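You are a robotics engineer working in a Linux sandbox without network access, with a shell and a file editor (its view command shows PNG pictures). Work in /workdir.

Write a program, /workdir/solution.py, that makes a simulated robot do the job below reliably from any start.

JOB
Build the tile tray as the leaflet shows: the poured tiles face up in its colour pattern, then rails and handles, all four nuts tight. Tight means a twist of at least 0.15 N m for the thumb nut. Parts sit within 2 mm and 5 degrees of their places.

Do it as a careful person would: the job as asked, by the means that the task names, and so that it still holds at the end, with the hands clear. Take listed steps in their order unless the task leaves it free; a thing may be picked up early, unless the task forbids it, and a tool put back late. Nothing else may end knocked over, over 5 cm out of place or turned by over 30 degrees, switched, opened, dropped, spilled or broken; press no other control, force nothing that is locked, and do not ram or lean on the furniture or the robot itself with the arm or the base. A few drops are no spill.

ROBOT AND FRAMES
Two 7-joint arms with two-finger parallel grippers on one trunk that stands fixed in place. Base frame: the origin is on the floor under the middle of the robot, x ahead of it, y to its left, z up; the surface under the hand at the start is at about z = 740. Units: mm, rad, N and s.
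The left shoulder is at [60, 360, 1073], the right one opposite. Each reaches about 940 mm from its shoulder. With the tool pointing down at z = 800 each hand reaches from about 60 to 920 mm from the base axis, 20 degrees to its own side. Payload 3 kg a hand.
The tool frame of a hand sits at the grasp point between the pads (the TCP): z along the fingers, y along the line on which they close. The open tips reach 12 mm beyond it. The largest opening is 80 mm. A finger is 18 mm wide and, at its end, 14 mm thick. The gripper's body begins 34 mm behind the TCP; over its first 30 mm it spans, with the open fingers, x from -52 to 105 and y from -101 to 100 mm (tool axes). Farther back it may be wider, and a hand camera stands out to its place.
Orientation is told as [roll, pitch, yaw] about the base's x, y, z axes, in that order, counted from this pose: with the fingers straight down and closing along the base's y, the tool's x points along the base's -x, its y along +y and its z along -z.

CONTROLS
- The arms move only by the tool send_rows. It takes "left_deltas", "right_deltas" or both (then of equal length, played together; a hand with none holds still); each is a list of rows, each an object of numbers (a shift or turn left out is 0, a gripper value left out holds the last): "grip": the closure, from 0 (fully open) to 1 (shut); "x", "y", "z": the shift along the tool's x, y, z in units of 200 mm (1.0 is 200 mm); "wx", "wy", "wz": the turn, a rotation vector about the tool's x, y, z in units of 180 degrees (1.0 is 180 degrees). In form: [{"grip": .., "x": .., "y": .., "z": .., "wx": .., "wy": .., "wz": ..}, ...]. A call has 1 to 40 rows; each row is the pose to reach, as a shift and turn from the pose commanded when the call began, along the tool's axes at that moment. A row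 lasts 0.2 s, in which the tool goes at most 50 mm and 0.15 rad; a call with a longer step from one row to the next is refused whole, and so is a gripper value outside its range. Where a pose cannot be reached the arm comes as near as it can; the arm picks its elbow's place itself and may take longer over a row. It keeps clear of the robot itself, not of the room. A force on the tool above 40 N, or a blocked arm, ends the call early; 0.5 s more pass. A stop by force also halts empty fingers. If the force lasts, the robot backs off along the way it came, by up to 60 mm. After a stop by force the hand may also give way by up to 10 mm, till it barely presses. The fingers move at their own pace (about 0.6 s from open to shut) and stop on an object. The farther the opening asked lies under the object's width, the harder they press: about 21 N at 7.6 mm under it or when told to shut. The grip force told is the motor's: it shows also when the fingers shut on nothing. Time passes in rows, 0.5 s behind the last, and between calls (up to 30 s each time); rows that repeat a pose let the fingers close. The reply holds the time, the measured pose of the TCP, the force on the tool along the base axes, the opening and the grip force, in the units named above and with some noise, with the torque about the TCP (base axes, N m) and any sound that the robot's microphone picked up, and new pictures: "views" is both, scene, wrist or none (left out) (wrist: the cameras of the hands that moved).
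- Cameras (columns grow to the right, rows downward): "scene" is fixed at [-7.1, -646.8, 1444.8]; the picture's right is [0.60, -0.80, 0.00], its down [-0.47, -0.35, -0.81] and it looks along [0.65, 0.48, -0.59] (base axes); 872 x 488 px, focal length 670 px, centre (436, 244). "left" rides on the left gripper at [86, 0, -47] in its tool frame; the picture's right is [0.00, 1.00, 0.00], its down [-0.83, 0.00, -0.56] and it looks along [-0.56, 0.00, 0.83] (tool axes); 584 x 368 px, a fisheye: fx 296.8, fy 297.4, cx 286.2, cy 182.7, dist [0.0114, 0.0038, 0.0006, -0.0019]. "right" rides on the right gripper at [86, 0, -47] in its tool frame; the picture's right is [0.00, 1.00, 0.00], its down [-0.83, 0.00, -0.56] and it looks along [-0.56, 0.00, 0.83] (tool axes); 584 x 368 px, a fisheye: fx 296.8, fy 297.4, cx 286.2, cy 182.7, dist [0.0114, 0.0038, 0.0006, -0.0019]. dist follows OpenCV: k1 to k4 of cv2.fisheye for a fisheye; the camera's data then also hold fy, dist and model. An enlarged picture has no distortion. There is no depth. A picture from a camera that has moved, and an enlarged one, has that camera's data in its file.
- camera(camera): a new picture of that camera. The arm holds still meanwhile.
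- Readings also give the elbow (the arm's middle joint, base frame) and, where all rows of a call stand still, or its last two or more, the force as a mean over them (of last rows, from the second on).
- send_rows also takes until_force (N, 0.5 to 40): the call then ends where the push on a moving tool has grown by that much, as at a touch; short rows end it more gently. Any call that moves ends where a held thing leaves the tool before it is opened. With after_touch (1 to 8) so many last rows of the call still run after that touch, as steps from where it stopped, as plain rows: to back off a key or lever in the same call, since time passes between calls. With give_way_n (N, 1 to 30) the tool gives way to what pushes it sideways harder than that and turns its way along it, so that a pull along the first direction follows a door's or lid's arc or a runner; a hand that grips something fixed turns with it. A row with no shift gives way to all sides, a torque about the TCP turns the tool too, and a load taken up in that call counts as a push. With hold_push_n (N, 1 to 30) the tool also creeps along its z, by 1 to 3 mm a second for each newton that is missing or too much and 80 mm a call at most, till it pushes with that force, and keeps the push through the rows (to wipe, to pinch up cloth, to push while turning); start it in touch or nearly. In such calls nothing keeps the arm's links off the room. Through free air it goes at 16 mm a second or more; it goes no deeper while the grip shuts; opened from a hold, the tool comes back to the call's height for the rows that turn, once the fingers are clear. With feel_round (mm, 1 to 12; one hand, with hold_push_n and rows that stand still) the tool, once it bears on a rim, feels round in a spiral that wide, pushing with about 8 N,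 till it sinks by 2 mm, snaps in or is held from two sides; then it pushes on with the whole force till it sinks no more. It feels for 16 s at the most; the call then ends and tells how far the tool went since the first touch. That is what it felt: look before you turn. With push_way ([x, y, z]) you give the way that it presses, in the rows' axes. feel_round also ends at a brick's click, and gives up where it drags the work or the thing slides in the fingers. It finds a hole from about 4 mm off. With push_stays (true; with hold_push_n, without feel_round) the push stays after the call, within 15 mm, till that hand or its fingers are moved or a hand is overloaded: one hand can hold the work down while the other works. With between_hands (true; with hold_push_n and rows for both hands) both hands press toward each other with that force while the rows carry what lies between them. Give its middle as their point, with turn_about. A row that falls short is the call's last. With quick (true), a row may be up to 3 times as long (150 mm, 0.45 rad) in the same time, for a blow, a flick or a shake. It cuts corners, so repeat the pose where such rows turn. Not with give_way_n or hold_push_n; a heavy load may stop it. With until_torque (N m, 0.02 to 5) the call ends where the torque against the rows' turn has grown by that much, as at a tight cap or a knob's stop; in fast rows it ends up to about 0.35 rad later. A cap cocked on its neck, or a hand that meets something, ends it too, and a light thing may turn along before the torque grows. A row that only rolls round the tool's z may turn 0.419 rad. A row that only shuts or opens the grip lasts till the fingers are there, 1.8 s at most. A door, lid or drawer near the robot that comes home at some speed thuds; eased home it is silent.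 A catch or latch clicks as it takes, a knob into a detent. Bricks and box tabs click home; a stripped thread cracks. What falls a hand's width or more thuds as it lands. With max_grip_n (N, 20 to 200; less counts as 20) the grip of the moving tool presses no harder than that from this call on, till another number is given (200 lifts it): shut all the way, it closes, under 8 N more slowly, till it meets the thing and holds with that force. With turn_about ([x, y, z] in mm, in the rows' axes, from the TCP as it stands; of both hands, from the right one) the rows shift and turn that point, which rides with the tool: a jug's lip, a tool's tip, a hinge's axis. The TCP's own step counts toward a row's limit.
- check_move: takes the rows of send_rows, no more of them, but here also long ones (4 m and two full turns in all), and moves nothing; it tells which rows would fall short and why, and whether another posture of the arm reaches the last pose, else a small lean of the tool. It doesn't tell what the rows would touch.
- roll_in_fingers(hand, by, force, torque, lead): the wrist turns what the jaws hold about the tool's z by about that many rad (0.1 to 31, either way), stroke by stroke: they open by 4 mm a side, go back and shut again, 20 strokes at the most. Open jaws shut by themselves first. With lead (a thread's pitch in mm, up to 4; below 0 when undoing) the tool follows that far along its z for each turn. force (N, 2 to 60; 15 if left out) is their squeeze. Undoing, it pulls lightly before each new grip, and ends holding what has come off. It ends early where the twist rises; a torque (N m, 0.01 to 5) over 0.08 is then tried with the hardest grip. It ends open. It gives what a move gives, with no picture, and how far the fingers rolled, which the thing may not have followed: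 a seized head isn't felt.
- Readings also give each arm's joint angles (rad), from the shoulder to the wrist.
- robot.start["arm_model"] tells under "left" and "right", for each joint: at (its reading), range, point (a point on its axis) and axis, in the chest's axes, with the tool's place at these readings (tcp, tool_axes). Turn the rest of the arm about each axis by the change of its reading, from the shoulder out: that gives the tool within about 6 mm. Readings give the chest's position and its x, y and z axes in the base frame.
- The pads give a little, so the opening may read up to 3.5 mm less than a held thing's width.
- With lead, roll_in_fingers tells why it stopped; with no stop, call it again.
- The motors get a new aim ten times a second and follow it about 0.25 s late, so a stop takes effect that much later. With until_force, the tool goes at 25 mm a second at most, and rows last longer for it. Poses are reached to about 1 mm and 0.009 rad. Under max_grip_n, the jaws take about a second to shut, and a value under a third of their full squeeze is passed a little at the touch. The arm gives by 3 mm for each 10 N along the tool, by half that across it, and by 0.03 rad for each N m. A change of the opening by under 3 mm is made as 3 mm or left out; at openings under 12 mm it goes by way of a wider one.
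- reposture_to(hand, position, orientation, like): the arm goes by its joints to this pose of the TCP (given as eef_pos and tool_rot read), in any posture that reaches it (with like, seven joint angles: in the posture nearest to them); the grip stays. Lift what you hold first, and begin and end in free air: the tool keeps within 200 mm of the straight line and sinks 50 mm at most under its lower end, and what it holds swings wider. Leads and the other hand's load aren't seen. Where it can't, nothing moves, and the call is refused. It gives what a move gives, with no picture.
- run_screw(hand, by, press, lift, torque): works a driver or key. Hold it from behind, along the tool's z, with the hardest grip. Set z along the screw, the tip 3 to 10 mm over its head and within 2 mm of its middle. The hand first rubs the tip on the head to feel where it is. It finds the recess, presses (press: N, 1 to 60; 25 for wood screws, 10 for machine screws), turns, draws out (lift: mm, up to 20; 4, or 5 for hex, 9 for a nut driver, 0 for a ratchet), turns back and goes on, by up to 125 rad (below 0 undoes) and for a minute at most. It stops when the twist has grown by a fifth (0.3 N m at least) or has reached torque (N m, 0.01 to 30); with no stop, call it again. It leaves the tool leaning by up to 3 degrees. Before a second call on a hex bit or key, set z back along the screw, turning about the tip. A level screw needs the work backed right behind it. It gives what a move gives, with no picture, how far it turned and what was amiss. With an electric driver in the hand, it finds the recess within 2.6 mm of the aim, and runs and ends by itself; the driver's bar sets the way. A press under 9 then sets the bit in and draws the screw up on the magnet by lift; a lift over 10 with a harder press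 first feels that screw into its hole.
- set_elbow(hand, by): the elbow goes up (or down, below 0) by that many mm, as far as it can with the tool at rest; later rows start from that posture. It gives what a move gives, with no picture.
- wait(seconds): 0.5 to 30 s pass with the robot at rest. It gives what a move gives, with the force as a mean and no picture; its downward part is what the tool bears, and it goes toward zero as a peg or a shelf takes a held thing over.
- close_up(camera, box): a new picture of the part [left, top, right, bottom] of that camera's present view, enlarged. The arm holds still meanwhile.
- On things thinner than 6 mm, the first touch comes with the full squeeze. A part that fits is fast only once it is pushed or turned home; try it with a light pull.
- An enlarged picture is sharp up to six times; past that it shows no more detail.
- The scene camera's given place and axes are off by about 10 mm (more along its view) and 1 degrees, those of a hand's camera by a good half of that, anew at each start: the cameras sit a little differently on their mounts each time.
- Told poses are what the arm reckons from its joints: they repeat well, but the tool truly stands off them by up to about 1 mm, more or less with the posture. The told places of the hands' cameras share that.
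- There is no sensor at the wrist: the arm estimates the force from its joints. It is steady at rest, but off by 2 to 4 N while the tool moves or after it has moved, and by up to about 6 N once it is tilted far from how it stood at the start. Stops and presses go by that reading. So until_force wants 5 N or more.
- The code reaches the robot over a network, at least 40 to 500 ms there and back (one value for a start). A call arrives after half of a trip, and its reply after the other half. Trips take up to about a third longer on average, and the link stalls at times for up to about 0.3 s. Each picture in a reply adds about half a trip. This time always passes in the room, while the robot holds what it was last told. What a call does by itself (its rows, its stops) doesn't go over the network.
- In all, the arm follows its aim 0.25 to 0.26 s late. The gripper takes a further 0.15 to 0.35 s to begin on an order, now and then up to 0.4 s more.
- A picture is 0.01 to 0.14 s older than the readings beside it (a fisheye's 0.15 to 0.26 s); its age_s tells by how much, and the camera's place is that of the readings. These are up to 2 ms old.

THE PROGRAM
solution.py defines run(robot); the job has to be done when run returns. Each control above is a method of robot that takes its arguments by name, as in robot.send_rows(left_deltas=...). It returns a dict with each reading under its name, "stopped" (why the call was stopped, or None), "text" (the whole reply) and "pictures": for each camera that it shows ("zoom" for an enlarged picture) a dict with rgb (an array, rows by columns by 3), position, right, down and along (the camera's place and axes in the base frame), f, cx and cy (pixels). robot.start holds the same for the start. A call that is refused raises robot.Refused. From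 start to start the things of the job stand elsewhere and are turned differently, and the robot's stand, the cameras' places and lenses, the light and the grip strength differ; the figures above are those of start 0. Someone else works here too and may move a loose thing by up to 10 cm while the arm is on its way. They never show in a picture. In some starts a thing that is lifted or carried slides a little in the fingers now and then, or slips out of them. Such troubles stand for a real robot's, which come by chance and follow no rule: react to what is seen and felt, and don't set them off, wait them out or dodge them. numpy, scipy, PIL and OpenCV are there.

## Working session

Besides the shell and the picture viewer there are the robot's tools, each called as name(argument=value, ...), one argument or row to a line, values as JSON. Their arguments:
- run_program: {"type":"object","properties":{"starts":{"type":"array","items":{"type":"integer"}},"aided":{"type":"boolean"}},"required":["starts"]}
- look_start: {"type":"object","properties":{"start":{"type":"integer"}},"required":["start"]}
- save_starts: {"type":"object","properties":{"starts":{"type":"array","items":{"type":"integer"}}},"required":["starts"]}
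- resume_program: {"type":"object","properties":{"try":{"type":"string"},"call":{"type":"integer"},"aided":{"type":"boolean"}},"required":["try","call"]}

Start 0 reads:
time_s: 0.0
left_eef_pos: [645.6, 254.4, 1047.2]
left_tool_rot: [0.0, 0.0, 0.002]
left_ft_force: [0.0, 0.0, 0.0]
left_wrist_torque: [0.0, 0.0, 0.0]
left_finger_gap: 80.0
left_grip_force: 0.0
left_joint angles: [0.11, 0.162, 0.072, 1.923, -0.014, 1.058, 0.188]
left_elbow: [190.9, 340.1, 1370.9]
right_eef_pos: [609.4, -241.7, 1012.0]
right_tool_rot: [0.0, 0.0, 0.002]
right_ft_force: [0.0, 0.0, 0.0]
right_wrist_torque: [0.0, 0.0, 0.0]
right_finger_gap: 80.0
right_grip_force: 0.1
right_joint angles: [0.133, 0.105, 0.08, 2.096, -0.01, 0.941, 0.218]
right_elbow: [173.2, -337.8, 1379.0]
chest position: [-0.0, -0.1, 1072.9]
chest axes: [[1.0, 0.0004, 0.0], [-0.0004, 1.0, 0.0], [0.0, 0.0, 1.0]]
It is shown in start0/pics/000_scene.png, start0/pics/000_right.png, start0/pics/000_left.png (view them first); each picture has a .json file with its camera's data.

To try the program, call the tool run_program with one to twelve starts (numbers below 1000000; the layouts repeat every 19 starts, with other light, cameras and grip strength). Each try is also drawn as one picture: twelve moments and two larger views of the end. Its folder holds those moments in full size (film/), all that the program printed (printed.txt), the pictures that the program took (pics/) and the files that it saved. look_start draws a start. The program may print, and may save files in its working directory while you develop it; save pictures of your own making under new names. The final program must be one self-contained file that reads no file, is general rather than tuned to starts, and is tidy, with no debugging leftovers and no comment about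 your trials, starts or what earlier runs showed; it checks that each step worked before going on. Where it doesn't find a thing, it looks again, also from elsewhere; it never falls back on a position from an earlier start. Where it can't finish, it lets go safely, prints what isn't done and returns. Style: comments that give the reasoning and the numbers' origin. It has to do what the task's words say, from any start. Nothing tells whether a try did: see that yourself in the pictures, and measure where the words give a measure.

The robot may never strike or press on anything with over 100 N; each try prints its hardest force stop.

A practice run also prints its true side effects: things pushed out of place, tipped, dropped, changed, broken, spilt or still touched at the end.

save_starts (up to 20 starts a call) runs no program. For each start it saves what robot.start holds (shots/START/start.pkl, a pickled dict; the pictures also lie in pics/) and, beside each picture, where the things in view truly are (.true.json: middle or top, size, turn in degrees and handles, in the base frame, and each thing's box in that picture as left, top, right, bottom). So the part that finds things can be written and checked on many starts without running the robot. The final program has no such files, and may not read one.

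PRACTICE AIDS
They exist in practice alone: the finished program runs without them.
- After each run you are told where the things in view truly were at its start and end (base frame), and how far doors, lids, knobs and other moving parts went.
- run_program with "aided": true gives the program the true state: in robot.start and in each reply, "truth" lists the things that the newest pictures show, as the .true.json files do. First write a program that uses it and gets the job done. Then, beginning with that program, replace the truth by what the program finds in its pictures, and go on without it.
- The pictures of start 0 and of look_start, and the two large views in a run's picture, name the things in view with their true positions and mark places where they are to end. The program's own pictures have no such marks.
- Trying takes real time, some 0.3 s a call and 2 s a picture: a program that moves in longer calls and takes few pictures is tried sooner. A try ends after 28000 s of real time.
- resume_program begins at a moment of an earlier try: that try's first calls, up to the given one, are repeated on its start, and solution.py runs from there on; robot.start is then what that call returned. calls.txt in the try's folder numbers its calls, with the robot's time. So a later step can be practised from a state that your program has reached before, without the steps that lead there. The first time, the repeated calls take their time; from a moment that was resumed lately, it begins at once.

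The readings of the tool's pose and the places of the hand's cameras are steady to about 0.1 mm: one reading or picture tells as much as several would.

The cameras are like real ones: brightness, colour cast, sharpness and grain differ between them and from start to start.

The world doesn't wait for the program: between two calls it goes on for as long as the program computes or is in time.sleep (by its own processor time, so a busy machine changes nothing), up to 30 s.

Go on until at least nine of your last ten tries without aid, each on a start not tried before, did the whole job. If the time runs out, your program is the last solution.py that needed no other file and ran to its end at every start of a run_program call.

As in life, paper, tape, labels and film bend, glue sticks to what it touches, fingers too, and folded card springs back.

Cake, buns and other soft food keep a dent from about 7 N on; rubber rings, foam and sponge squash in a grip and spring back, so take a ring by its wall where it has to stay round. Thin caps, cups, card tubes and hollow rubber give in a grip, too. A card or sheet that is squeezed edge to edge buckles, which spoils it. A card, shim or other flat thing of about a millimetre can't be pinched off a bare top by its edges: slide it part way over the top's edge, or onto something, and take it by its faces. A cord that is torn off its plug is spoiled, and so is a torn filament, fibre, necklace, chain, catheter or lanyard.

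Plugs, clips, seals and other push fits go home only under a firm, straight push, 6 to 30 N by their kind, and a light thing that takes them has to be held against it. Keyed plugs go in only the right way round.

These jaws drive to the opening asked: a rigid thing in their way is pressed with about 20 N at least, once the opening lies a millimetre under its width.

```bash
cd /workdir; ls -laR . | head -50; cat start0/pics/*.json; nproc; free -g; python3 -c "import cv2, numpy, scipy; print(cv2.__version__, numpy.__version__, scipy.__version__)"; python3 --version
```

```text
.:
total 16
drwxr-xr-x  4 agent agent 4096 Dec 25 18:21 .
drwxr-xr-x 22 root  root  4096 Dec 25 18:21 ..
drwxr-xr-x  2 agent agent 4096 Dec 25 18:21 pics
drwxr-xr-x  3 agent agent 4096 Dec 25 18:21 start0

./pics:
total 8
drwxr-xr-x 2 agent agent 4096 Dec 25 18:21 .
drwxr-xr-x 4 agent agent 4096 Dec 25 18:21 ..

./start0:
total 12
drwxr-xr-x 3 agent agent 4096 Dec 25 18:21 .
drwxr-xr-x 4 agent agent 4096 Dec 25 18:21 ..
drwxr-xr-x 2 agent agent 4096 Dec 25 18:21 pics

./start0/pics:
total 1168
drwxr-xr-x 2 agent agent   4096 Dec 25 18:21 .
drwxr-xr-x 3 agent agent   4096 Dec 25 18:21 ..
-rw-r--r-- 1 agent agent    269 Jan  1  1970 000_left.json
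-rw-r--r-- 1 agent agent 339310 Jan  1  1970 000_left.png
-rw-r--r-- 1 agent agent    270 Jan  1  1970 000_right.json
-rw-r--r-- 1 agent agent 295794 Jan  1  1970 000_right.png
-rw-r--r-- 1 agent agent    196 Jan  1  1970 000_scene.json
-rw-r--r-- 1 agent agent 533185 Jan  1  1970 000_scene.png
{"position": [560.2, 254.7, 1094.9], "right": [-0.0023, 1.0, 0.0001], "down": [0.8276, 0.0018, 0.5614], "along": [0.5614, 0.0014, -0.8276], "f": 296.8, "cx": 286.2, "cy": 182.7, "fy": 297.4, "dist": [0.0114, 0.0038, 0.0006, -0.0019], "model": "fisheye", "age_s": 0.198}{"position": [524.8, -241.7, 1059.0], "right": [-0.0015, 1.0, -0.0002], "down": [0.827, 0.0014, 0.5621], "along": [0.5621, 0.0007, -0.8271], "f": 296.8, "cx": 286.2, "cy": 182.7, "fy": 297.4, "dist": [0.0114, 0.0038, 0.0006, -0.0019], "model": "fisheye", "age_s": 0.167}{"position": [-7.1, -646.8, 1444.8], "right": [0.5971, -0.8022, 0.0], "down": [-0.4745, -0.3532, -0.8062], "along": [0.6467, 0.4814, -0.5916], "f": 670.4, "cx": 436.0, "cy": 244.0, "age_s": 0.077}2
               total        used        free      shared  buff/cache   available
Mem:               3           0           3           0           0           3
Swap:              0           0           0
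4.12.0 2.3.5 1.16.1
Python 3.13.15
```

View /workdir/start0/pics/000_scene.png

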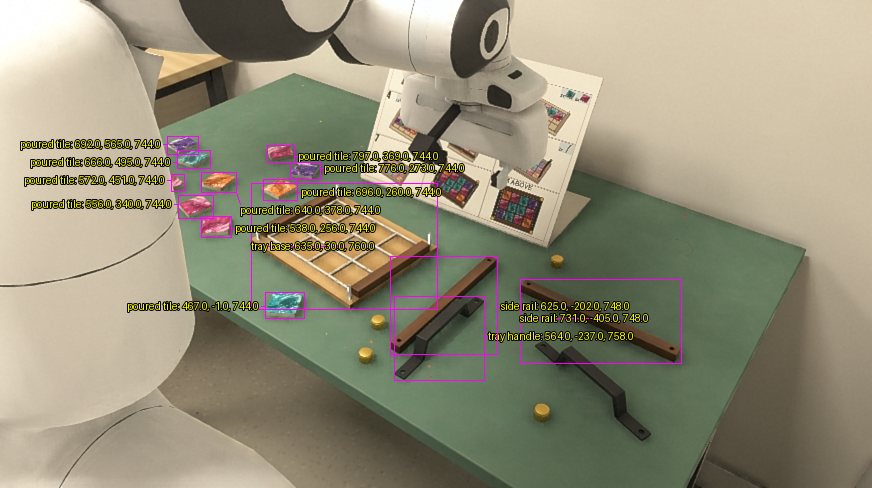

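View /workdir/start0/pics/000_right.png

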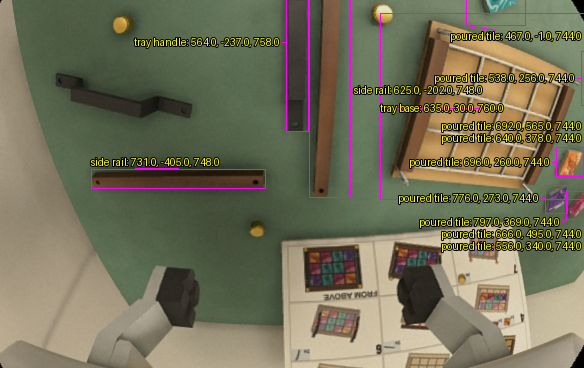

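View /workdir/start0/pics/000_left.png

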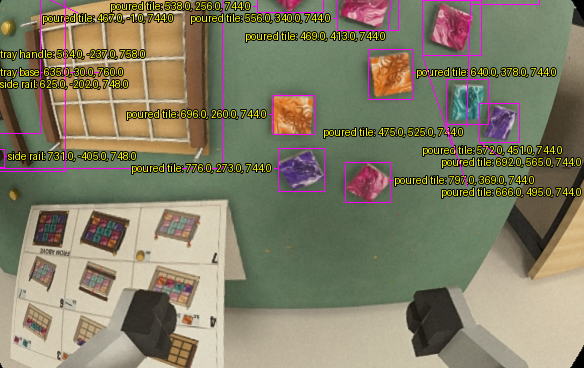

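save_starts(
  starts=[0,1,2,3,4,5,6,7,8,9,10,11,12,13,14,15,16,17,18],
)

```text
shots/0: start.pkl, pics/000_scene.true.json, pics/000_right.true.json, pics/000_left.true.json
shots/1: start.pkl, pics/000_scene.true.json, pics/000_right.true.json, pics/000_left.true.json
shots/2: start.pkl, pics/000_scene.true.json, pics/000_right.true.json, pics/000_left.true.json
shots/3: start.pkl, pics/000_scene.true.json, pics/000_right.true.json, pics/000_left.true.json
shots/4: start.pkl, pics/000_scene.true.json, pics/000_right.true.json, pics/000_left.true.json
shots/5: start.pkl, pics/000_scene.true.json, pics/000_right.true.json, pics/000_left.true.json
shots/6: start.pkl, pics/000_scene.true.json, pics/000_right.true.json, pics/000_left.true.json
shots/7: start.pkl, pics/000_scene.true.json, pics/000_right.true.json, pics/000_left.true.json
shots/8: start.pkl, pics/000_scene.true.json, pics/000_right.true.json, pics/000_left.true.json
shots/9: start.pkl, pics/000_scene.true.json, pics/000_right.true.json, pics/000_left.true.json
shots/10: start.pkl, pics/000_scene.true.json, pics/000_right.true.json, pics/000_left.true.json
shots/11: start.pkl, pics/000_scene.true.json, pics/000_right.true.json, pics/000_left.true.json
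shots/12: start.pkl, pics/000_scene.true.json, pics/000_right.true.json, pics/000_left.true.json
shots/13: start.pkl, pics/000_scene.true.json, pics/000_right.true.json, pics/000_left.true.json
shots/14: start.pkl, pics/000_scene.true.json, pics/000_right.true.json, pics/000_left.true.json
shots/15: start.pkl, pics/000_scene.true.json, pics/000_right.true.json, pics/000_left.true.json
shots/16: start.pkl, pics/000_scene.true.json, pics/000_right.true.json, pics/000_left.true.json
shots/17: start.pkl, pics/000_scene.true.json, pics/000_right.true.json, pics/000_left.true.json
shots/18: start.pkl, pics/000_scene.true.json, pics/000_right.true.json, pics/000_left.true.json
```

look_start(
  start=1,
)

```text
time_s: 0.0
left_eef_pos: [571.5, 346.4, 1043.0]
left_tool_rot: [0.0, 0.0, 0.002]
left_ft_force: [0.0, 0.0, 0.0]
left_wrist_torque: [0.0, 0.0, 0.0]
left_finger_gap: 80.0
left_grip_force: 0.0
left_joint angles: [-0.01, -0.075, 0.037, 2.234, 0.003, 0.983, 0.026]
left_elbow: [117.9, 358.1, 1393.9]
right_eef_pos: [637.2, -99.9, 1080.0]
right_tool_rot: [0.0, 0.0, 0.0]
right_ft_force: [0.0, 0.0, 0.0]
right_wrist_torque: [0.0, 0.0, 0.0]
right_finger_gap: 80.0
right_grip_force: 0.0
right_joint angles: [0.71, 0.264, -0.321, 1.712, 0.089, 1.178, 0.367]
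right_elbow: [197.1, -277.1, 1358.1]
chest position: [0.0, -0.1, 1073.1]
chest axes: [[1.0, 0.0004, 0.0], [-0.0004, 1.0, 0.0], [0.0, 0.0, 1.0]]
pictures: runs/002_start1/pics/000_scene.png, runs/002_start1/pics/000_right.png, runs/002_start1/pics/000_left.png
```

```bash
cd /workdir; ls -R shots/0 runs; cat shots/0/pics/000_scene.true.json; echo; cat shots/0/pics/000_right.true.json; echo; python3 -c "
import pickle
d=pickle.load(open('shots/0/start.pkl','rb'))
for k,v in d.items():
    if k=='pictures':
        for c,p in v.items(): print(c,{a:(b if a!='rgb' else b.shape) for a,b in p.items()})
    else: print(k,repr(v))
"
```

```text
runs:
002_start1

runs/002_start1:
pics

runs/002_start1/pics:
000_left.json
000_left.png
000_right.json
000_right.png
000_scene.json
000_scene.png

shots/0:
pics
start.pkl

shots/0/pics:
000_left.json
000_left.png
000_left.true.json
000_right.json
000_right.png
000_right.true.json
000_scene.json
000_scene.png
000_scene.true.json
{"time_s": 0.0, "things": [{"name": "tray base", "centre": [635.0, 30.0, 760.0], "size": [258.0, 204.0, 41.0], "yaw": 85.0, "tilt": 0, "foot_top_z": [740.0, 781.0], "box": [251, 183, 437, 309]}, {"name": "poured tile", "centre": [640.0, 378.0, 744.0], "size": [48.0, 48.0, 9.0], "yaw": 14.0, "tilt": 0, "foot_top_z": [740.0, 749.0], "box": [201, 172, 236, 192]}, {"name": "poured tile", "centre": [797.0, 369.0, 744.0], "size": [48.0, 48.0, 9.0], "yaw": -32.0, "tilt": 0, "foot_top_z": [740.0, 749.0], "box": [267, 145, 294, 162]}, {"name": "poured tile", "centre": [475.0, 525.0, 744.0], "size": [48.0, 48.0, 9.0], "yaw": -27.0, "tilt": 0, "foot_top_z": [740.0, 749.0]}, {"name": "poured tile", "centre": [776.0, 273.0, 744.0], "size": [48.0, 48.0, 9.0], "yaw": 26.0, "tilt": 0, "foot_top_z": [740.0, 749.0], "box": [290,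 162, 320, 179]}, {"name": "poured tile", "centre": [538.0, 256.0, 744.0], "size": [48.0, 48.0, 9.0], "yaw": 136.0, "tilt": 0, "foot_top_z": [740.0, 749.0], "box": [201, 216, 231, 237]}, {"name": "poured tile", "centre": [469.0, 413.0, 744.0], "size": [48.0, 48.0, 9.0], "yaw": -130.0, "tilt": 0, "foot_top_z": [740.0, 749.0]}, {"name": "poured tile", "centre": [467.0, -1.0, 744.0], "size": [48.0, 48.0, 9.0], "yaw": 31.0, "tilt": 0, "foot_top_z": [740.0, 749.0], "box": [265, 292, 304, 318]}, {"name": "poured tile", "centre": [572.0, 451.0, 744.0], "size": [48.0, 48.0, 9.0], "yaw": 171.0, "tilt": 0, "foot_top_z": [740.0, 749.0], "box": [171, 174, 184, 191]}, {"name": "poured tile", "centre": [692.0, 565.0, 744.0], "size": [48.0, 48.0, 9.0], "yaw": 84.0, "tilt": 0, "foot_top_z": [740.0, 749.0], "box": [167, 136, 198, 154]}, {"name": "poured tile", "centre": [666.0, 495.0, 744.0], "size": [48.0, 48.0, 9.0], "yaw": -83.0, "tilt": 0, "foot_top_z": [740.0, 749.0], "box": [177, 150, 210, 168]}, {"name": "poured tile", "centre": [556.0, 340.0, 744.0], "size": [48.0, 48.0, 9.0], "yaw": -103.0, "tilt": 0, "foot_top_z": [740.0, 749.0], "box": [178, 195, 213, 218]}, {"name": "poured tile", "centre": [696.0, 260.0, 744.0], "size": [48.0, 48.0, 9.0], "yaw": -92.0, "tilt": 0, "foot_top_z": [740.0, 749.0], "box": [263, 179, 297, 200]}, {"name": "side rail", "centre": [731.0, -405.0, 748.0], "size": [258.0, 18.0, 16.0], "yaw": 90.0, "tilt": 0, "foot_top_z": [740.0, 756.0], "box": [520, 279, 681, 363]}, {"name": "tray handle", "centre": [564.0, -237.0, 758.0], "size": [18.0, 204.0, 36.0], "yaw": -90.0, "tilt": 0, "foot_top_z": [740.0, 776.0], "box": [394, 296, 484, 380]}, {"name": "side rail", "centre": [625.0, -202.0, 748.0], "size": [258.0, 18.0, 16.0], "yaw": 0.0, "tilt": 0, "foot_top_z":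 [740.0, 756.0], "box": [390, 256, 497, 354]}]}
{"time_s": 0.0, "things": [{"name": "tray base", "centre": [635.0, 30.0, 760.0], "size": [258.0, 204.0, 41.0], "yaw": 85.0, "tilt": 0, "foot_top_z": [740.0, 781.0], "box": [380, 13, 590, 199]}, {"name": "poured tile", "centre": [640.0, 378.0, 744.0], "size": [48.0, 48.0, 9.0], "yaw": 14.0, "tilt": 0, "foot_top_z": [740.0, 749.0], "box": [597, 122, 622, 156]}, {"name": "poured tile", "centre": [797.0, 369.0, 744.0], "size": [48.0, 48.0, 9.0], "yaw": -32.0, "tilt": 0, "foot_top_z": [740.0, 749.0], "box": [566, 191, 587, 219]}, {"name": "poured tile", "centre": [475.0, 525.0, 744.0], "size": [48.0, 48.0, 9.0], "yaw": -27.0, "tilt": 0, "foot_top_z": [740.0, 749.0]}, {"name": "poured tile", "centre": [776.0, 273.0, 744.0], "size": [48.0, 48.0, 9.0], "yaw": 26.0, "tilt": 0, "foot_top_z": [740.0, 749.0], "box": [545, 185, 567, 213]}, {"name": "poured tile", "centre": [538.0, 256.0, 744.0], "size": [48.0, 48.0, 9.0], "yaw": 136.0, "tilt": 0, "foot_top_z": [740.0, 749.0], "box": [581, 51, 612, 105]}, {"name": "poured tile", "centre": [469.0, 413.0, 744.0], "size": [48.0, 48.0, 9.0], "yaw": -130.0, "tilt": 0, "foot_top_z": [740.0, 749.0]}, {"name": "poured tile", "centre": [467.0, -1.0, 744.0], "size": [48.0, 48.0, 9.0], "yaw": 31.0, "tilt": 0, "foot_top_z": [740.0, 749.0], "box": [466, -47, 525, 25]}, {"name": "poured tile", "centre": [572.0, 451.0, 744.0], "size": [48.0, 48.0, 9.0], "yaw": 171.0, "tilt": 0, "foot_top_z": [740.0, 749.0]}, {"name": "poured tile", "centre": [692.0, 565.0, 744.0], "size": [48.0, 48.0, 9.0], "yaw": 84.0, "tilt": 0, "foot_top_z": [740.0, 749.0], "box": [625, 164, 629, 175]}, {"name": "poured tile", "centre": [666.0, 495.0, 744.0], "size": [48.0, 48.0, 9.0], "yaw": -83.0, "tilt": 0, "foot_top_z": [740.0,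 749.0], "box": [616, 143, 628, 167]}, {"name": "poured tile", "centre": [556.0, 340.0, 744.0], "size": [48.0, 48.0, 9.0], "yaw": -103.0, "tilt": 0, "foot_top_z": [740.0, 749.0], "box": [600, 74, 625, 117]}, {"name": "poured tile", "centre": [696.0, 260.0, 744.0], "size": [48.0, 48.0, 9.0], "yaw": -92.0, "tilt": 0, "foot_top_z": [740.0, 749.0], "box": [556, 147, 583, 176]}, {"name": "side rail", "centre": [731.0, -405.0, 748.0], "size": [258.0, 18.0, 16.0], "yaw": 90.0, "tilt": 0, "foot_top_z": [740.0, 756.0], "box": [91, 169, 265, 188]}, {"name": "tray handle", "centre": [564.0, -237.0, 758.0], "size": [18.0, 204.0, 36.0], "yaw": -90.0, "tilt": 0, "foot_top_z": [740.0, 776.0], "box": [286, -48, 308, 131]}, {"name": "side rail", "centre": [625.0, -202.0, 748.0], "size": [258.0, 18.0, 16.0], "yaw": 0.0, "tilt": 0, "foot_top_z": [740.0, 756.0], "box": [309, -17, 350, 197]}]}
stopped None
text 'time_s: 0.0\nleft_eef_pos: [645.6, 254.4, 1047.2]\nleft_tool_rot: [0.0, 0.0, 0.002]\nleft_ft_force: [0.0, 0.0, 0.0]\nleft_wrist_torque: [0.0, 0.0, 0.0]\nleft_finger_gap: 80.0\nleft_grip_force: 0.0\nleft_joint angles: [0.11, 0.162, 0.072, 1.923, -0.014, 1.058, 0.188]\nleft_elbow: [190.9, 340.1, 1370.9]\nright_eef_pos: [609.4, -241.7, 1012.0]\nright_tool_rot: [0.0, 0.0, 0.002]\nright_ft_force: [0.0, 0.0, 0.0]\nright_wrist_torque: [0.0, 0.0, 0.0]\nright_finger_gap: 80.0\nright_grip_force: 0.1\nright_joint angles: [0.133, 0.105, 0.08, 2.096, -0.01, 0.941, 0.218]\nright_elbow: [173.2, -337.8, 1379.0]\nchest position: [-0.0, -0.1, 1072.9]\nchest axes: [[1.0, 0.0004, 0.0], [-0.0004, 1.0, 0.0], [0.0, 0.0, 1.0]]'
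time_s 0.0
left_eef_pos [645.6, 254.4, 1047.2]
left_tool_rot [0.0, 0.0, 0.002]
left_ft_force [0.0, 0.0, 0.0]
left_wrist_torque [0.0, 0.0, 0.0]
left_finger_gap 80.0
left_grip_force 0.0
left_joint angles [0.11, 0.162, 0.072, 1.923, -0.014, 1.058, 0.188]
left_elbow [190.9, 340.1, 1370.9]
right_eef_pos [609.4, -241.7, 1012.0]
right_tool_rot [0.0, 0.0, 0.002]
right_ft_force [0.0, 0.0, 0.0]
right_wrist_torque [0.0, 0.0, 0.0]
right_finger_gap 80.0
right_grip_force 0.1
right_joint angles [0.133, 0.105, 0.08, 2.096, -0.01, 0.941, 0.218]
right_elbow [173.2, -337.8, 1379.0]
chest position [-0.0, -0.1, 1072.9]
chest axes [[1.0, 0.0004, 0.0], [-0.0004, 1.0, 0.0], [0.0, 0.0, 1.0]]
scene {'position': array([  -7.1, -646.8, 1444.8]), 'right': array([ 0.5971, -0.8022,  0.    ]), 'down': array([-0.4745, -0.3532, -0.8062]), 'along': array([ 0.6467,  0.4814, -0.5916]), 'f': 670.4, 'cx': 436.0, 'cy': 244.0, 'age_s': 0.077, 'rgb': (488, 872, 3)}
right {'position': array([ 524.8, -241.7, 1059. ]), 'right': array([-1.5e-03,  1.0e+00, -2.0e-04]), 'down': array([0.827 , 0.0014, 0.5621]), 'along': array([ 5.621e-01,  7.000e-04, -8.271e-01]), 'f': 296.8, 'cx': 286.2, 'cy': 182.7, 'fy': 297.4, 'dist': array([ 0.0114,  0.0038,  0.0006, -0.0019]), 'model': 'fisheye', 'age_s': 0.167, 'rgb': (368, 584, 3)}
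left {'position': array([ 560.2,  254.7, 1094.9]), 'right': array([-2.3e-03,  1.0e+00,  1.0e-04]), 'down': array([0.8276, 0.0018, 0.5614]), 'along': array([ 0.5614,  0.0014, -0.8276]), 'f': 296.8, 'cx': 286.2, 'cy': 182.7, 'fy': 297.4, 'dist': array([ 0.0114,  0.0038,  0.0006, -0.0019]), 'model': 'fisheye', 'age_s': 0.198, 'rgb': (368, 584, 3)}
arm_model {'left': {'at': [0.10978, 0.16301, 0.07226, 1.923, -0.01309, 1.0568, 0.18937], 'range': [[-2.86234, 2.86234], [-1.72788, 1.72788], [-2.86234, 2.86234], [0.10472, 3.03687], [-2.86234, 2.86234], [-0.57596, 3.12414], [-3.64774, 2.07694]], 'point': [[60.0, 360.0, 0.0], [60.0, 360.0, 0.0], [111.0, 354.4, 311.8], [191.0, 339.6, 298.5], [559.5, 270.7, 181.2], [559.5, 270.7, 181.2], [645.9, 254.3, 74.2]], 'axis': [[0.0, 0.0, -1.0], [0.1096, 0.994, 0.0], [-0.1613, 0.0178, -0.9867], [0.1801, 0.9836, -0.0117], [-0.8551, 0.1625, 0.4923], [0.1865, 0.9825, -0.0003], [0.0008, 0.0002, 1.0]], 'slides': [False, False, False, False, False, False, False], 'tcp': [645.8, 254.2, -25.8], 'tool_axes': [[-1.0, -0.0017, 0.0008], [-0.0017, 1.0, -0.0002], [-0.0008, -0.0002, -1.0]]}, 'right': {'at': [0.13317, 0.10489, 0.08063, 2.09666, -0.01082, 0.94056, 0.21886], 'range': [[-2.86234, 2.86234], [-1.72788, 1.72788], [-2.86234, 2.86234], [0.10472, 3.03687], [-2.86234, 2.86234], [-0.57596, 3.12414], [-3.64774, 2.07694]], 'point': [[60.0, -360.0, 0.0], [60.0, -360.0, 0.0], [92.8, -355.6, 314.3], [173.0, -338.2, 305.7], [523.4, -260.9, 145.9], [523.4, -260.9, 145.9], [609.3, -241.8, 38.9]], 'axis': [[0.0, 0.0, 1.0], [-0.1327, 0.9912, 0.0], [0.1038, 0.0139, 0.9945], [-0.2116, 0.9773, 0.0084], [0.7884, 0.1758, -0.5895], [-0.2178, 0.976, -0.0003], [0.0, -0.0003, -1.0]], 'slides': [False, False, False, False, False, False, False], 'tcp': [609.3, -241.8, -61.1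], 'tool_axes': [[-1.0, -0.0007, 0.0], [-0.0007, 1.0, -0.0003], [0.0, -0.0003, -1.0]]}}
```

View /workdir/runs/002_start1/pics/000_scene.png

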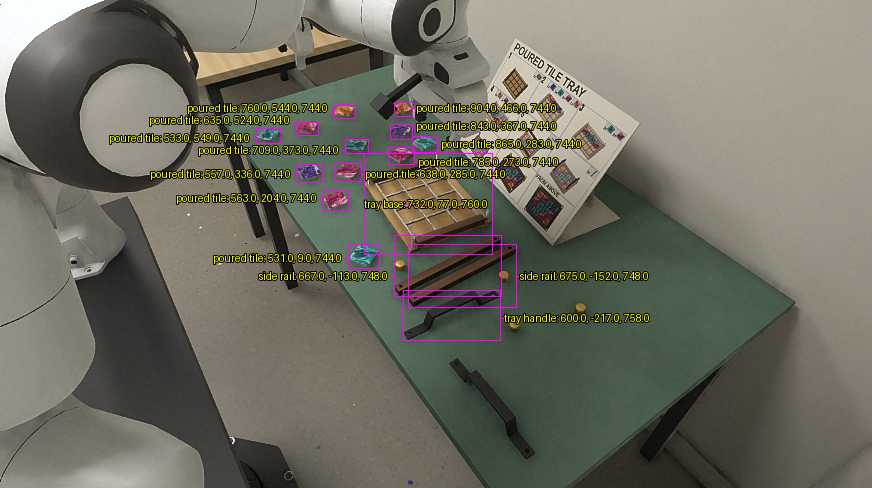

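```bash
cd /workdir; mkdir -p view; cat > t1.py <<'E'
import json,pickle,cv2,numpy as np
for s in range(19):
    d=pickle.load(open(f'shots/{s}/start.pkl','rb'))
    th={}
    for c in ['scene','left','right']:
        for t in json.load(open(f'shots/{s}/pics/000_{c}.true.json'))['things']:
            th[(t['name'],tuple(t['centre']))]=t
    print('==',s,d['left_eef_pos'],d['right_eef_pos'],d['chest position'],d['pictures']['left']['f'],d['pictures']['left']['cx'],d['pictures']['left']['cy'], d['pictures']['scene']['position'])
    for k,t in th.items():
        if t['name']!='poured tile': print('  ',t['name'],t['centre'],t['size'],t['yaw'],t['tilt'],t['foot_top_z'],{a:b for a,b in t.items() if a not in('name','centre','size','yaw','tilt','foot_top_z','box')})
    print('  tiles',[(int(t['centre'][0]),int(t['centre'][1]),t['tilt']) for t in th.values() if t['name']=='poured tile'])
ims=[cv2.imread(f'shots/{s}/pics/000_scene.png') for s in range(19)]
for g in range(4):
    sub=ims[g*6:g*6+6]
    while len(sub)<6: sub.append(np.zeros_like(ims[0]))
    cv2.imwrite(f'view/scenes{g}.png',np.vstack([np.hstack(sub[i:i+2]) for i in (0,2,4)]))
E
python3 t1.py
```

```text
== 0 [645.6, 254.4, 1047.2] [609.4, -241.7, 1012.0] [-0.0, -0.1, 1072.9] 296.8 286.2 182.7 [  -7.1 -646.8 1444.8]
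   tray base [635.0, 30.0, 760.0] [258.0, 204.0, 41.0] 85.0 0 [740.0, 781.0] {}
   side rail [731.0, -405.0, 748.0] [258.0, 18.0, 16.0] 90.0 0 [740.0, 756.0] {}
   tray handle [564.0, -237.0, 758.0] [18.0, 204.0, 36.0] -90.0 0 [740.0, 776.0] {}
   side rail [625.0, -202.0, 748.0] [258.0, 18.0, 16.0] 0.0 0 [740.0, 756.0] {}
  tiles [(640, 378, 0), (797, 369, 0), (475, 525, 0), (776, 273, 0), (538, 256, 0), (469, 413, 0), (467, -1, 0), (572, 451, 0), (692, 565, 0), (666, 495, 0), (556, 340, 0), (696, 260, 0)]
== 1 [571.5, 346.4, 1043.0] [637.2, -99.9, 1080.0] [0.0, -0.1, 1073.1] 296.8 286.2 182.7 [ 231.8 -685.8 1525.2]
   tray base [732.0, 77.0, 760.0] [258.0, 204.0, 41.0] -96.0 0 [740.0, 781.0] {}
   side rail [667.0, -113.0, 748.0] [258.0, 18.0, 16.0] 0.0 0 [740.0, 756.0] {}
   tray handle [600.0, -217.0, 758.0] [18.0, 204.0, 36.0] -94.0 0 [740.0, 776.0] {}
   side rail [675.0, -152.0, 748.0] [258.0, 18.0, 16.0] 0.0 0 [740.0, 756.0] {}
  tiles [(904, 466, 0), (638, 285, 0), (531, 9, 0), (557, 336, 0), (563, 204, 0), (533, 549, 0), (865, 283, 0), (635, 524, 0), (843, 367, 0), (709, 373, 0), (785, 273, 0), (760, 544, 0)]
== 2 [563.1, 240.2, 1049.4] [644.9, -210.5, 1018.5] [0.0, -0.1, 1073.0] 296.8 286.2 182.7 [ 379.3 -259.9 1868.7]
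   tray base [703.0, -39.0, 760.0] [258.0, 204.0, 41.0] -91.0 0 [740.0, 781.0] {}
   side rail [725.0, -200.0, 748.0] [258.0, 18.0, 16.0] 0.0 0 [740.0, 756.0] {}
   tray handle [683.0, -312.0, 758.0] [18.0, 204.0, 36.0] -91.0 0 [740.0, 776.0] {}
   side rail [761.0, -252.0, 748.0] [258.0, 18.0, 16.0] 2.0 0 [740.0, 756.0] {}
  tiles [(887, 285, 0), (719, 400, 0), (756, 500, 0), (597, 393, 0), (669, 161, 0), (570, 279, 0), (878, -87, 0), (648, 295, 0), (881, 374, 0), (754, 288, 0), (632, 539, 0), (871, 203, 0)]
== 3 [469.4, 207.7, 1048.2] [478.7, -193.2, 1010.3] [0.0, 0.1, 1072.9] 296.8 286.2 182.7 [ 399.  -593.5 1755.8]
   tray base [695.0, -47.0, 760.0] [258.0, 204.0, 41.0] -53.0 0 [740.0, 781.0] {}
   side rail [507.0, -200.0, 748.0] [258.0, 18.0, 16.0] -92.0 0 [740.0, 756.0] {}
   tray handle [675.0, -309.0, 758.0] [18.0, 204.0, 36.0] -80.0 0 [740.0, 776.0] {}
   side rail [683.0, -249.0, 748.0] [258.0, 18.0, 16.0] 2.0 0 [740.0, 756.0] {}
  tiles [(863, 169, 0), (674, 394, 0), (582, 332, 0), (753, 235, 0), (574, 542, 0), (583, 203, 0), (679, 177, 0), (671, 284, 0), (503, 209, 0), (891, 383, 0), (677, 522, 0), (844, 255, 0)]
== 4 [428.8, 376.9, 1040.4] [520.8, -115.8, 1002.1] [0.0, 0.0, 1073.0] 296.8 286.2 182.7 [ 448.4 -177.  1903.9]
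   tray base [695.0, 80.0, 760.0] [258.0, 204.0, 41.0] -90.0 0 [740.0, 781.0] {}
   side rail [874.0, 131.0, 748.0] [258.0, 18.0, 16.0] 84.0 0 [740.0, 756.0] {}
   tray handle [695.0, -455.0, 758.0] [18.0, 204.0, 36.0] -51.0 0 [740.0, 776.0] {}
   side rail [623.0, -132.0, 748.0] [258.0, 18.0, 16.0] 2.0 0 [740.0, 756.0] {}
  tiles [(872, 422, 0), (567, 308, 0), (662, 399, 0), (807, 523, 0), (520, 68, 0), (767, 256, 0), (540, 156, 0), (533, 408, 0), (798, 337, 0), (593, 555, 0), (649, 302, 0), (746, 415, 0)]
== 5 [542.8, 348.6, 986.7] [523.6, -127.8, 1088.3] [-0.0, 0.0, 1073.1] 296.8 286.2 182.7 [ 402.6 -273.3 1893.3]
   tray base [691.0, 48.0, 760.0] [258.0, 204.0, 41.0] 171.0 0 [740.0, 781.0] {}
   side rail [617.0, -105.0, 748.0] [258.0, 18.0, 16.0] -3.0 0 [740.0, 756.0] {}
   tray handle [870.0, -340.0, 758.0] [18.0, 204.0, 36.0] 175.0 0 [740.0, 776.0] {}
   side rail [675.0, -152.0, 748.0] [258.0, 18.0, 16.0] 0.0 0 [740.0, 756.0] {}
  tiles [(841, 292, 0), (870, 493, 0), (522, 295, 0), (507, 508, 0), (713, 304, 0), (634, 313, 0), (727, 218, 0), (782, 511, 0), (723, 406, 0), (653, 605, 0), (643, 426, 0), (539, 415, 0)]
== 6 [513.0, 280.3, 1055.2] [679.2, -162.5, 1013.8] [-0.0, -0.0, 1073.0] 296.8 286.2 182.7 [ 479.6  197.  1902.7]
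   tray base [789.0, 19.0, 760.0] [258.0, 204.0, 41.0] -84.0 0 [740.0, 781.0] {}
   side rail [781.0, -179.0, 748.0] [258.0, 18.0, 16.0] 15.0 0 [740.0, 756.0] {}
   tray handle [684.0, -503.0, 758.0] [18.0, 204.0, 36.0] 94.0 0 [740.0, 776.0] {}
   side rail [574.0, -35.0, 748.0] [258.0, 18.0, 16.0] -103.0 0 [740.0, 756.0] {}
  tiles [(820, 474, 0), (821, 230, 0), (724, 233, 0), (807, 346, 0), (663, 318, 0), (568, 319, 0), (578, 161, 0), (743, 561, 0), (576, 536, 0), (591, 453, 0), (733, 406, 0), (885, 368, 0)]
== 7 [519.3, 284.1, 1060.4] [536.3, -216.3, 1021.7] [0.0, -0.0, 1073.1] 296.8 286.2 182.7 [ 325.3 -175.5 1884.7]
   tray base [725.0, 16.0, 760.0] [258.0, 204.0, 41.0] -83.0 0 [740.0, 781.0] {}
   side rail [675.0, -150.0, 748.0] [258.0, 18.0, 16.0] 0.0 0 [740.0, 756.0] {}
   tray handle [876.0, -293.0, 758.0] [18.0, 204.0, 36.0] -122.0 0 [740.0, 776.0] {}
   side rail [641.0, -206.0, 748.0] [258.0, 18.0, 16.0] 9.0 0 [740.0, 756.0] {}
  tiles [(585, 506, 0), (623, 309, 0), (551, 404, 0), (790, 469, 0), (618, 204, 0), (523, 144, 0), (836, 244, 0), (534, 288, 0), (923, 332, 0), (710, 248, 0), (695, 424, 0), (540, -25, 0)]
== 8 [491.0, 280.6, 1065.3] [561.1, -91.5, 1005.3] [-0.0, 0.1, 1073.0] 296.8 286.2 182.7 [ 138.4  355.7 2183.1]
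   tray base [683.0, 53.0, 760.0] [258.0, 204.0, 41.0] -81.0 0 [740.0, 781.0] {}
   side rail [590.0, -441.0, 748.0] [258.0, 18.0, 16.0] 11.0 0 [740.0, 756.0] {}
   tray handle [547.0, -185.0, 758.0] [18.0, 204.0, 36.0] -88.0 0 [740.0, 776.0] {}
   side rail [566.0, -132.0, 748.0] [258.0, 18.0, 16.0] 180.0 0 [740.0, 756.0] {}
  tiles [(532, 559, 0), (811, 394, 0), (621, 441, 0), (536, 370, 0), (619, 554, 0), (500, -27, 0), (577, 277, 0), (529, 460, 0), (698, 436, 0), (469, 231, 0), (445, 442, 0), (734, 317, 0)]
== 9 [485.7, 177.6, 993.2] [458.5, -258.9, 1062.3] [-0.0, -0.1, 1073.0] 296.8 286.2 182.7 [ 390.1  128.  1849.1]
   tray base [645.0, -110.0, 760.0] [258.0, 204.0, 41.0] -10.0 0 [740.0, 781.0] {}
   side rail [458.0, -109.0, 748.0] [258.0, 18.0, 16.0] -91.0 0 [740.0, 756.0] {}
   tray handle [784.0, -361.0, 758.0] [18.0, 204.0, 36.0] -89.0 0 [740.0, 776.0] {}
   side rail [754.0, -301.0, 748.0] [258.0, 18.0, 16.0] 9.0 0 [740.0, 756.0] {}
  tiles [(619, 447, 0), (671, 332, 0), (525, 268, 0), (589, 154, 0), (475, 90, 0), (739, 450, 0), (696, 171, 0), (537, 436, 0), (483, 174, 0), (671, 241, 0), (586, 347, 0), (805, 360, 0)]
== 10 [478.9, 277.9, 1083.3] [614.0, -131.8, 1022.1] [-0.0, -0.0, 1073.0] 296.8 286.2 182.7 [ 464.4  849.  1621.3]
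   tray base [758.0, 77.0, 760.0] [258.0, 204.0, 41.0] -152.0 0 [740.0, 781.0] {}
   side rail [543.0, -107.0, 748.0] [258.0, 18.0, 16.0] 88.0 0 [740.0, 756.0] {}
   tray handle [848.0, -404.0, 758.0] [18.0, 204.0, 36.0] 75.0 0 [740.0, 776.0] {}
   side rail [757.0, -167.0, 748.0] [258.0, 18.0, 16.0] 175.0 0 [740.0, 756.0] {}
  tiles [(826, 492, 0), (814, 612, 0), (674, 286, 0), (720, 532, 0), (569, 464, 0), (578, 342, 0), (772, 295, 0), (547, 214, 0), (547, 105, 0), (903, 306, 0), (630, 551, 0), (659, 448, 0)]
== 11 [466.4, 264.5, 1036.6] [604.9, -277.8, 1067.7] [0.1, 0.1, 1072.8] 296.8 286.2 182.7 [   8.1 -653.1 1449.8]
   tray base [578.0, 8.0, 760.0] [258.0, 204.0, 41.0] 95.0 0 [740.0, 781.0] {}
   side rail [592.0, -162.0, 748.0] [258.0, 18.0, 16.0] 0.0 0 [740.0, 756.0] {}
   tray handle [550.0, -286.0, 758.0] [18.0, 204.0, 36.0] 85.0 0 [740.0, 776.0] {}
   side rail [558.0, -208.0, 748.0] [258.0, 18.0, 16.0] 0.0 0 [740.0, 756.0] {}
  tiles [(791, 46, 0), (596, 494, 0), (572, 274, 0), (677, 487, 0), (471, 187, 0), (662, 224, 0), (558, 370, 0), (736, 390, 0), (804, 148, 0), (464, 304, 0), (510, 451, 0), (797, 229, 0)]
== 12 [595.0, 294.0, 1034.3] [509.4, -187.5, 1055.4] [-0.0, -0.2, 1072.9] 296.8 286.2 182.7 [ 371.7  892.2 1420.4]
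   tray base [687.0, 34.0, 760.0] [258.0, 204.0, 41.0] -86.0 0 [740.0, 781.0] {}
   side rail [559.0, -148.0, 748.0] [258.0, 18.0, 16.0] 9.0 0 [740.0, 756.0] {}
   tray handle [583.0, -337.0, 758.0] [18.0, 204.0, 36.0] 0.0 0 [740.0, 776.0] {}
   side rail [625.0, -202.0, 748.0] [258.0, 18.0, 16.0] 0.0 0 [740.0, 756.0] {}
  tiles [(654, 543, 0), (572, 561, 0), (526, 277, 0), (837, 342, 0), (530, 438, 0), (518, 68, 0), (736, 247, 0), (680, 329, 0), (792, 487, 0), (489, 186, 0), (458, 348, 0), (690, 457, 0)]
== 13 [499.5, 282.6, 1009.9] [621.2, -226.5, 1086.3] [0.2, 0.1, 1073.1] 296.8 286.2 182.7 [  15.3 -632.5 1427.3]
   tray base [552.0, 18.0, 760.0] [258.0, 204.0, 41.0] -92.0 0 [740.0, 781.0] {}
   side rail [606.0, -410.0, 748.0] [258.0, 18.0, 16.0] 162.0 0 [740.0, 756.0] {}
   tray handle [518.0, -261.0, 758.0] [18.0, 204.0, 36.0] -81.0 0 [740.0, 776.0] {}
   side rail [487.0, -212.0, 748.0] [258.0, 18.0, 16.0] 0.0 0 [740.0, 756.0] {}
  tiles [(527, 243, 0), (386, 541, 0), (417, 282, 0), (604, 274, 0), (536, 448, 0), (372, 446, 0), (387, 46, 0), (595, 359, 0), (651, 516, 0), (381, 186, 0), (441, 437, 0), (814, 380, 0)]
== 14 [520.2, 269.2, 1018.1] [530.2, -215.4, 1073.9] [-0.0, 0.0, 1073.0] 296.8 286.2 182.7 [ 287.2 -785.2 1578.8]
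   tray base [583.0, -10.0, 760.0] [258.0, 204.0, 41.0] -91.0 0 [740.0, 781.0] {}
   side rail [597.0, -212.0, 748.0] [258.0, 18.0, 16.0] -2.0 0 [740.0, 756.0] {}
   tray handle [520.0, -329.0, 758.0] [18.0, 204.0, 36.0] -112.0 0 [740.0, 776.0] {}
   side rail [575.0, -252.0, 748.0] [258.0, 18.0, 16.0] 0.0 0 [740.0, 756.0] {}
  tiles [(449, 230, 0), (532, 331, 0), (407, -13, 0), (603, 202, 0), (693, 172, 0), (704, 279, 0), (742, -4, 0), (428, 399, 0), (776, 471, 0), (547, 407, 0), (498, 545, 0), (800, 302, 0)]
== 15 [490.8, 322.1, 1037.2] [592.5, -243.9, 1017.4] [-0.0, -0.1, 1073.0] 296.8 286.2 182.7 [ 163.3 -749.9 1247. ]
   tray base [645.0, -20.0, 760.0] [258.0, 204.0, 41.0] -90.0 0 [740.0, 781.0] {}
   side rail [630.0, -189.0, 748.0] [258.0, 18.0, 16.0] -175.0 0 [740.0, 756.0] {}
   tray handle [711.0, -297.0, 758.0] [18.0, 204.0, 36.0] -84.0 0 [740.0, 776.0] {}
   side rail [625.0, -252.0, 748.0] [258.0, 18.0, 16.0] 0.0 0 [740.0, 756.0] {}
  tiles [(599, 201, 0), (546, 515, 0), (783, 479, 0), (508, 390, 0), (791, 51, 0), (480, 272, 0), (469, 196, 0), (639, 501, 0), (922, 260, 0), (467, 101, 0), (630, 383, 0), (698, 238, 0)]
== 16 [443.9, 330.5, 1058.3] [666.1, -141.8, 981.5] [0.0, 0.1, 1073.3] 296.8 286.2 182.7 [ -19.2 1082.9 1610. ]
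   tray base [665.0, 82.0, 760.0] [258.0, 204.0, 41.0] 171.0 0 [740.0, 781.0] {}
   side rail [475.0, -115.0, 748.0] [258.0, 18.0, 16.0] 87.0 0 [740.0, 756.0] {}
   tray handle [699.0, -172.0, 758.0] [18.0, 204.0, 36.0] -83.0 0 [740.0, 776.0] {}
   side rail [683.0, -107.0, 748.0] [258.0, 18.0, 16.0] 179.0 0 [740.0, 756.0] {}
  tiles [(527, 378, 0), (637, 353, 0), (546, 613, 0), (694, 458, 0), (471, 174, 0), (641, 611, 0), (559, 257, 0), (701, 262, 0), (780, 327, 0), (881, 494, 0), (514, 456, 0), (786, 452, 0)]
== 17 [490.2, 277.6, 1027.0] [544.0, -152.3, 1086.1] [-0.1, 0.1, 1072.9] 296.8 286.2 182.7 [ 124.2  667.6 2001. ]
   tray base [723.0, 72.0, 760.0] [258.0, 204.0, 41.0] -95.0 0 [740.0, 781.0] {}
   side rail [675.0, -100.0, 748.0] [258.0, 18.0, 16.0] 0.0 0 [740.0, 756.0] {}
   tray handle [733.0, -403.0, 758.0] [18.0, 204.0, 36.0] -9.0 0 [740.0, 776.0] {}
   side rail [616.0, -149.0, 748.0] [258.0, 18.0, 16.0] -173.0 0 [740.0, 756.0] {}
  tiles [(897, 493, 0), (581, 552, 0), (622, 469, 0), (916, 301, 0), (567, 180, 0), (576, 259, 0), (511, 7, 0), (787, 450, 0), (750, 295, 0), (520, 335, 0), (508, 476, 0), (662, 376, 0)]
== 18 [409.4, 321.0, 1060.0] [480.1, -73.0, 1021.0] [0.0, 0.0, 1073.1] 296.8 286.2 182.7 [ 403.   -87.1 1924.5]
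   tray base [630.0, 134.0, 760.0] [258.0, 204.0, 41.0] -95.0 0 [740.0, 781.0] {}
   side rail [667.0, -33.0, 748.0] [258.0, 18.0, 16.0] -2.0 0 [740.0, 756.0] {}
   tray handle [605.0, -255.0, 758.0] [18.0, 204.0, 36.0] 91.0 0 [740.0, 776.0] {}
   side rail [598.0, -119.0, 748.0] [258.0, 18.0, 16.0] -4.0 0 [740.0, 756.0] {}
  tiles [(803, 351, 0), (870, 433, 0), (492, 671, 0), (540, 485, 0), (471, 181, 0), (863, 514, 0), (464, 79, 0), (508, 333, 0), (672, 349, 0), (738, 436, 0), (458, 470, 0), (767, 594, 0)]
```

View /workdir/view/scenes0.png

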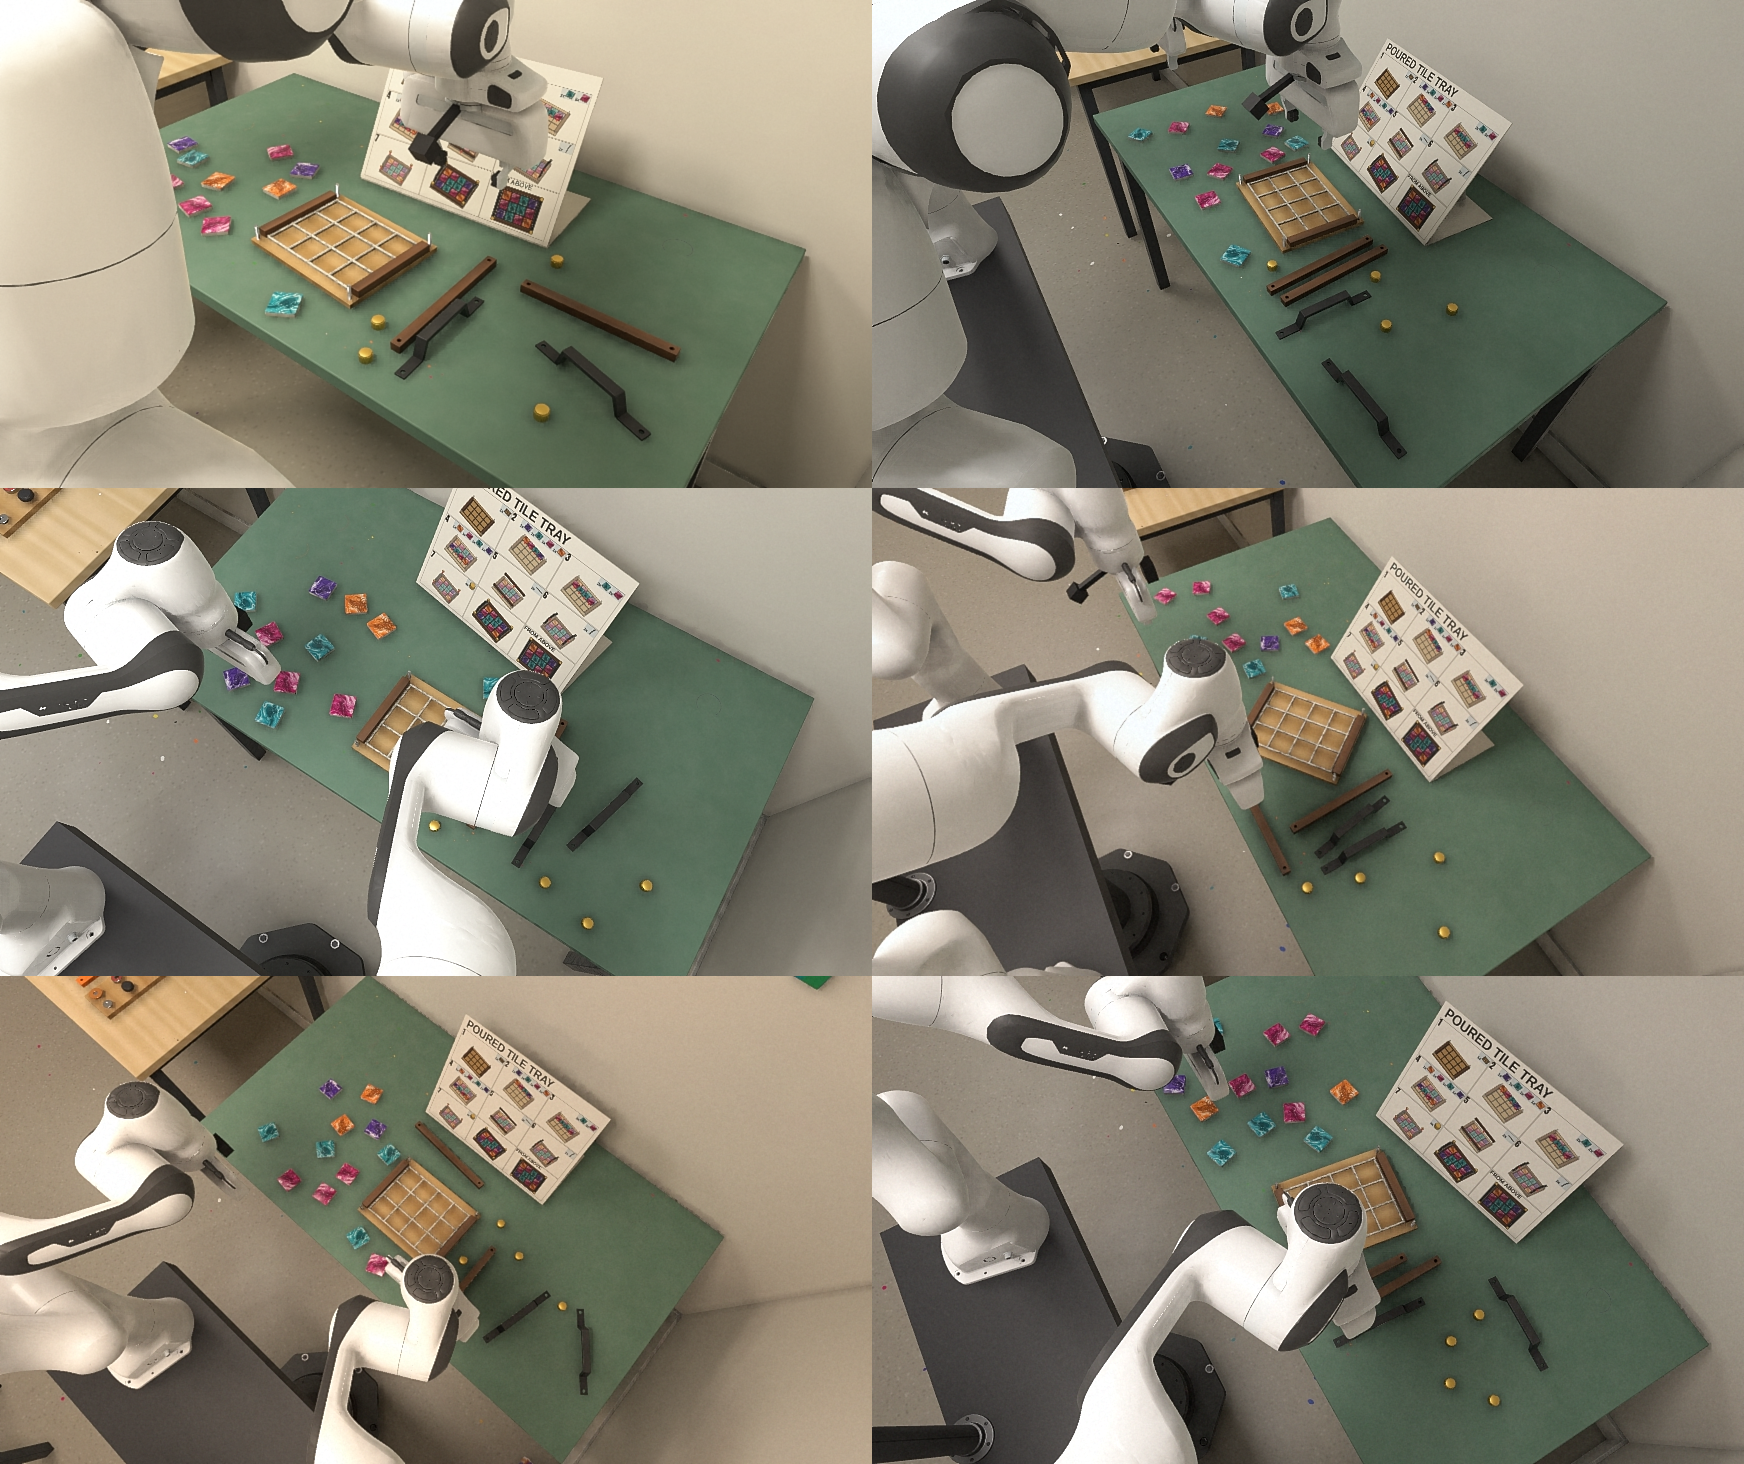

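```bash
cd /workdir; cat > solution.py <<'E'
import numpy as np, cv2, time
def run(robot):
    print([k for k in robot.start.keys()])
    print(robot.start.get('truth'))
    print([m for m in dir(robot) if not m.startswith('_')])
    for box in ([500,20,760,270],[520,20,640,130],[580,70,700,180],[640,110,760,220],[500,80,620,190],[540,130,660,240],[590,160,710,270]):
        t=time.time()
        r=robot.close_up(camera='scene',box=box)
        p=r['pictures']['zoom']
        print(r['text'], p['rgb'].shape, {k:v for k,v in p.items() if k!='rgb'}, time.time()-t)
E
```

```text
(no output)
```

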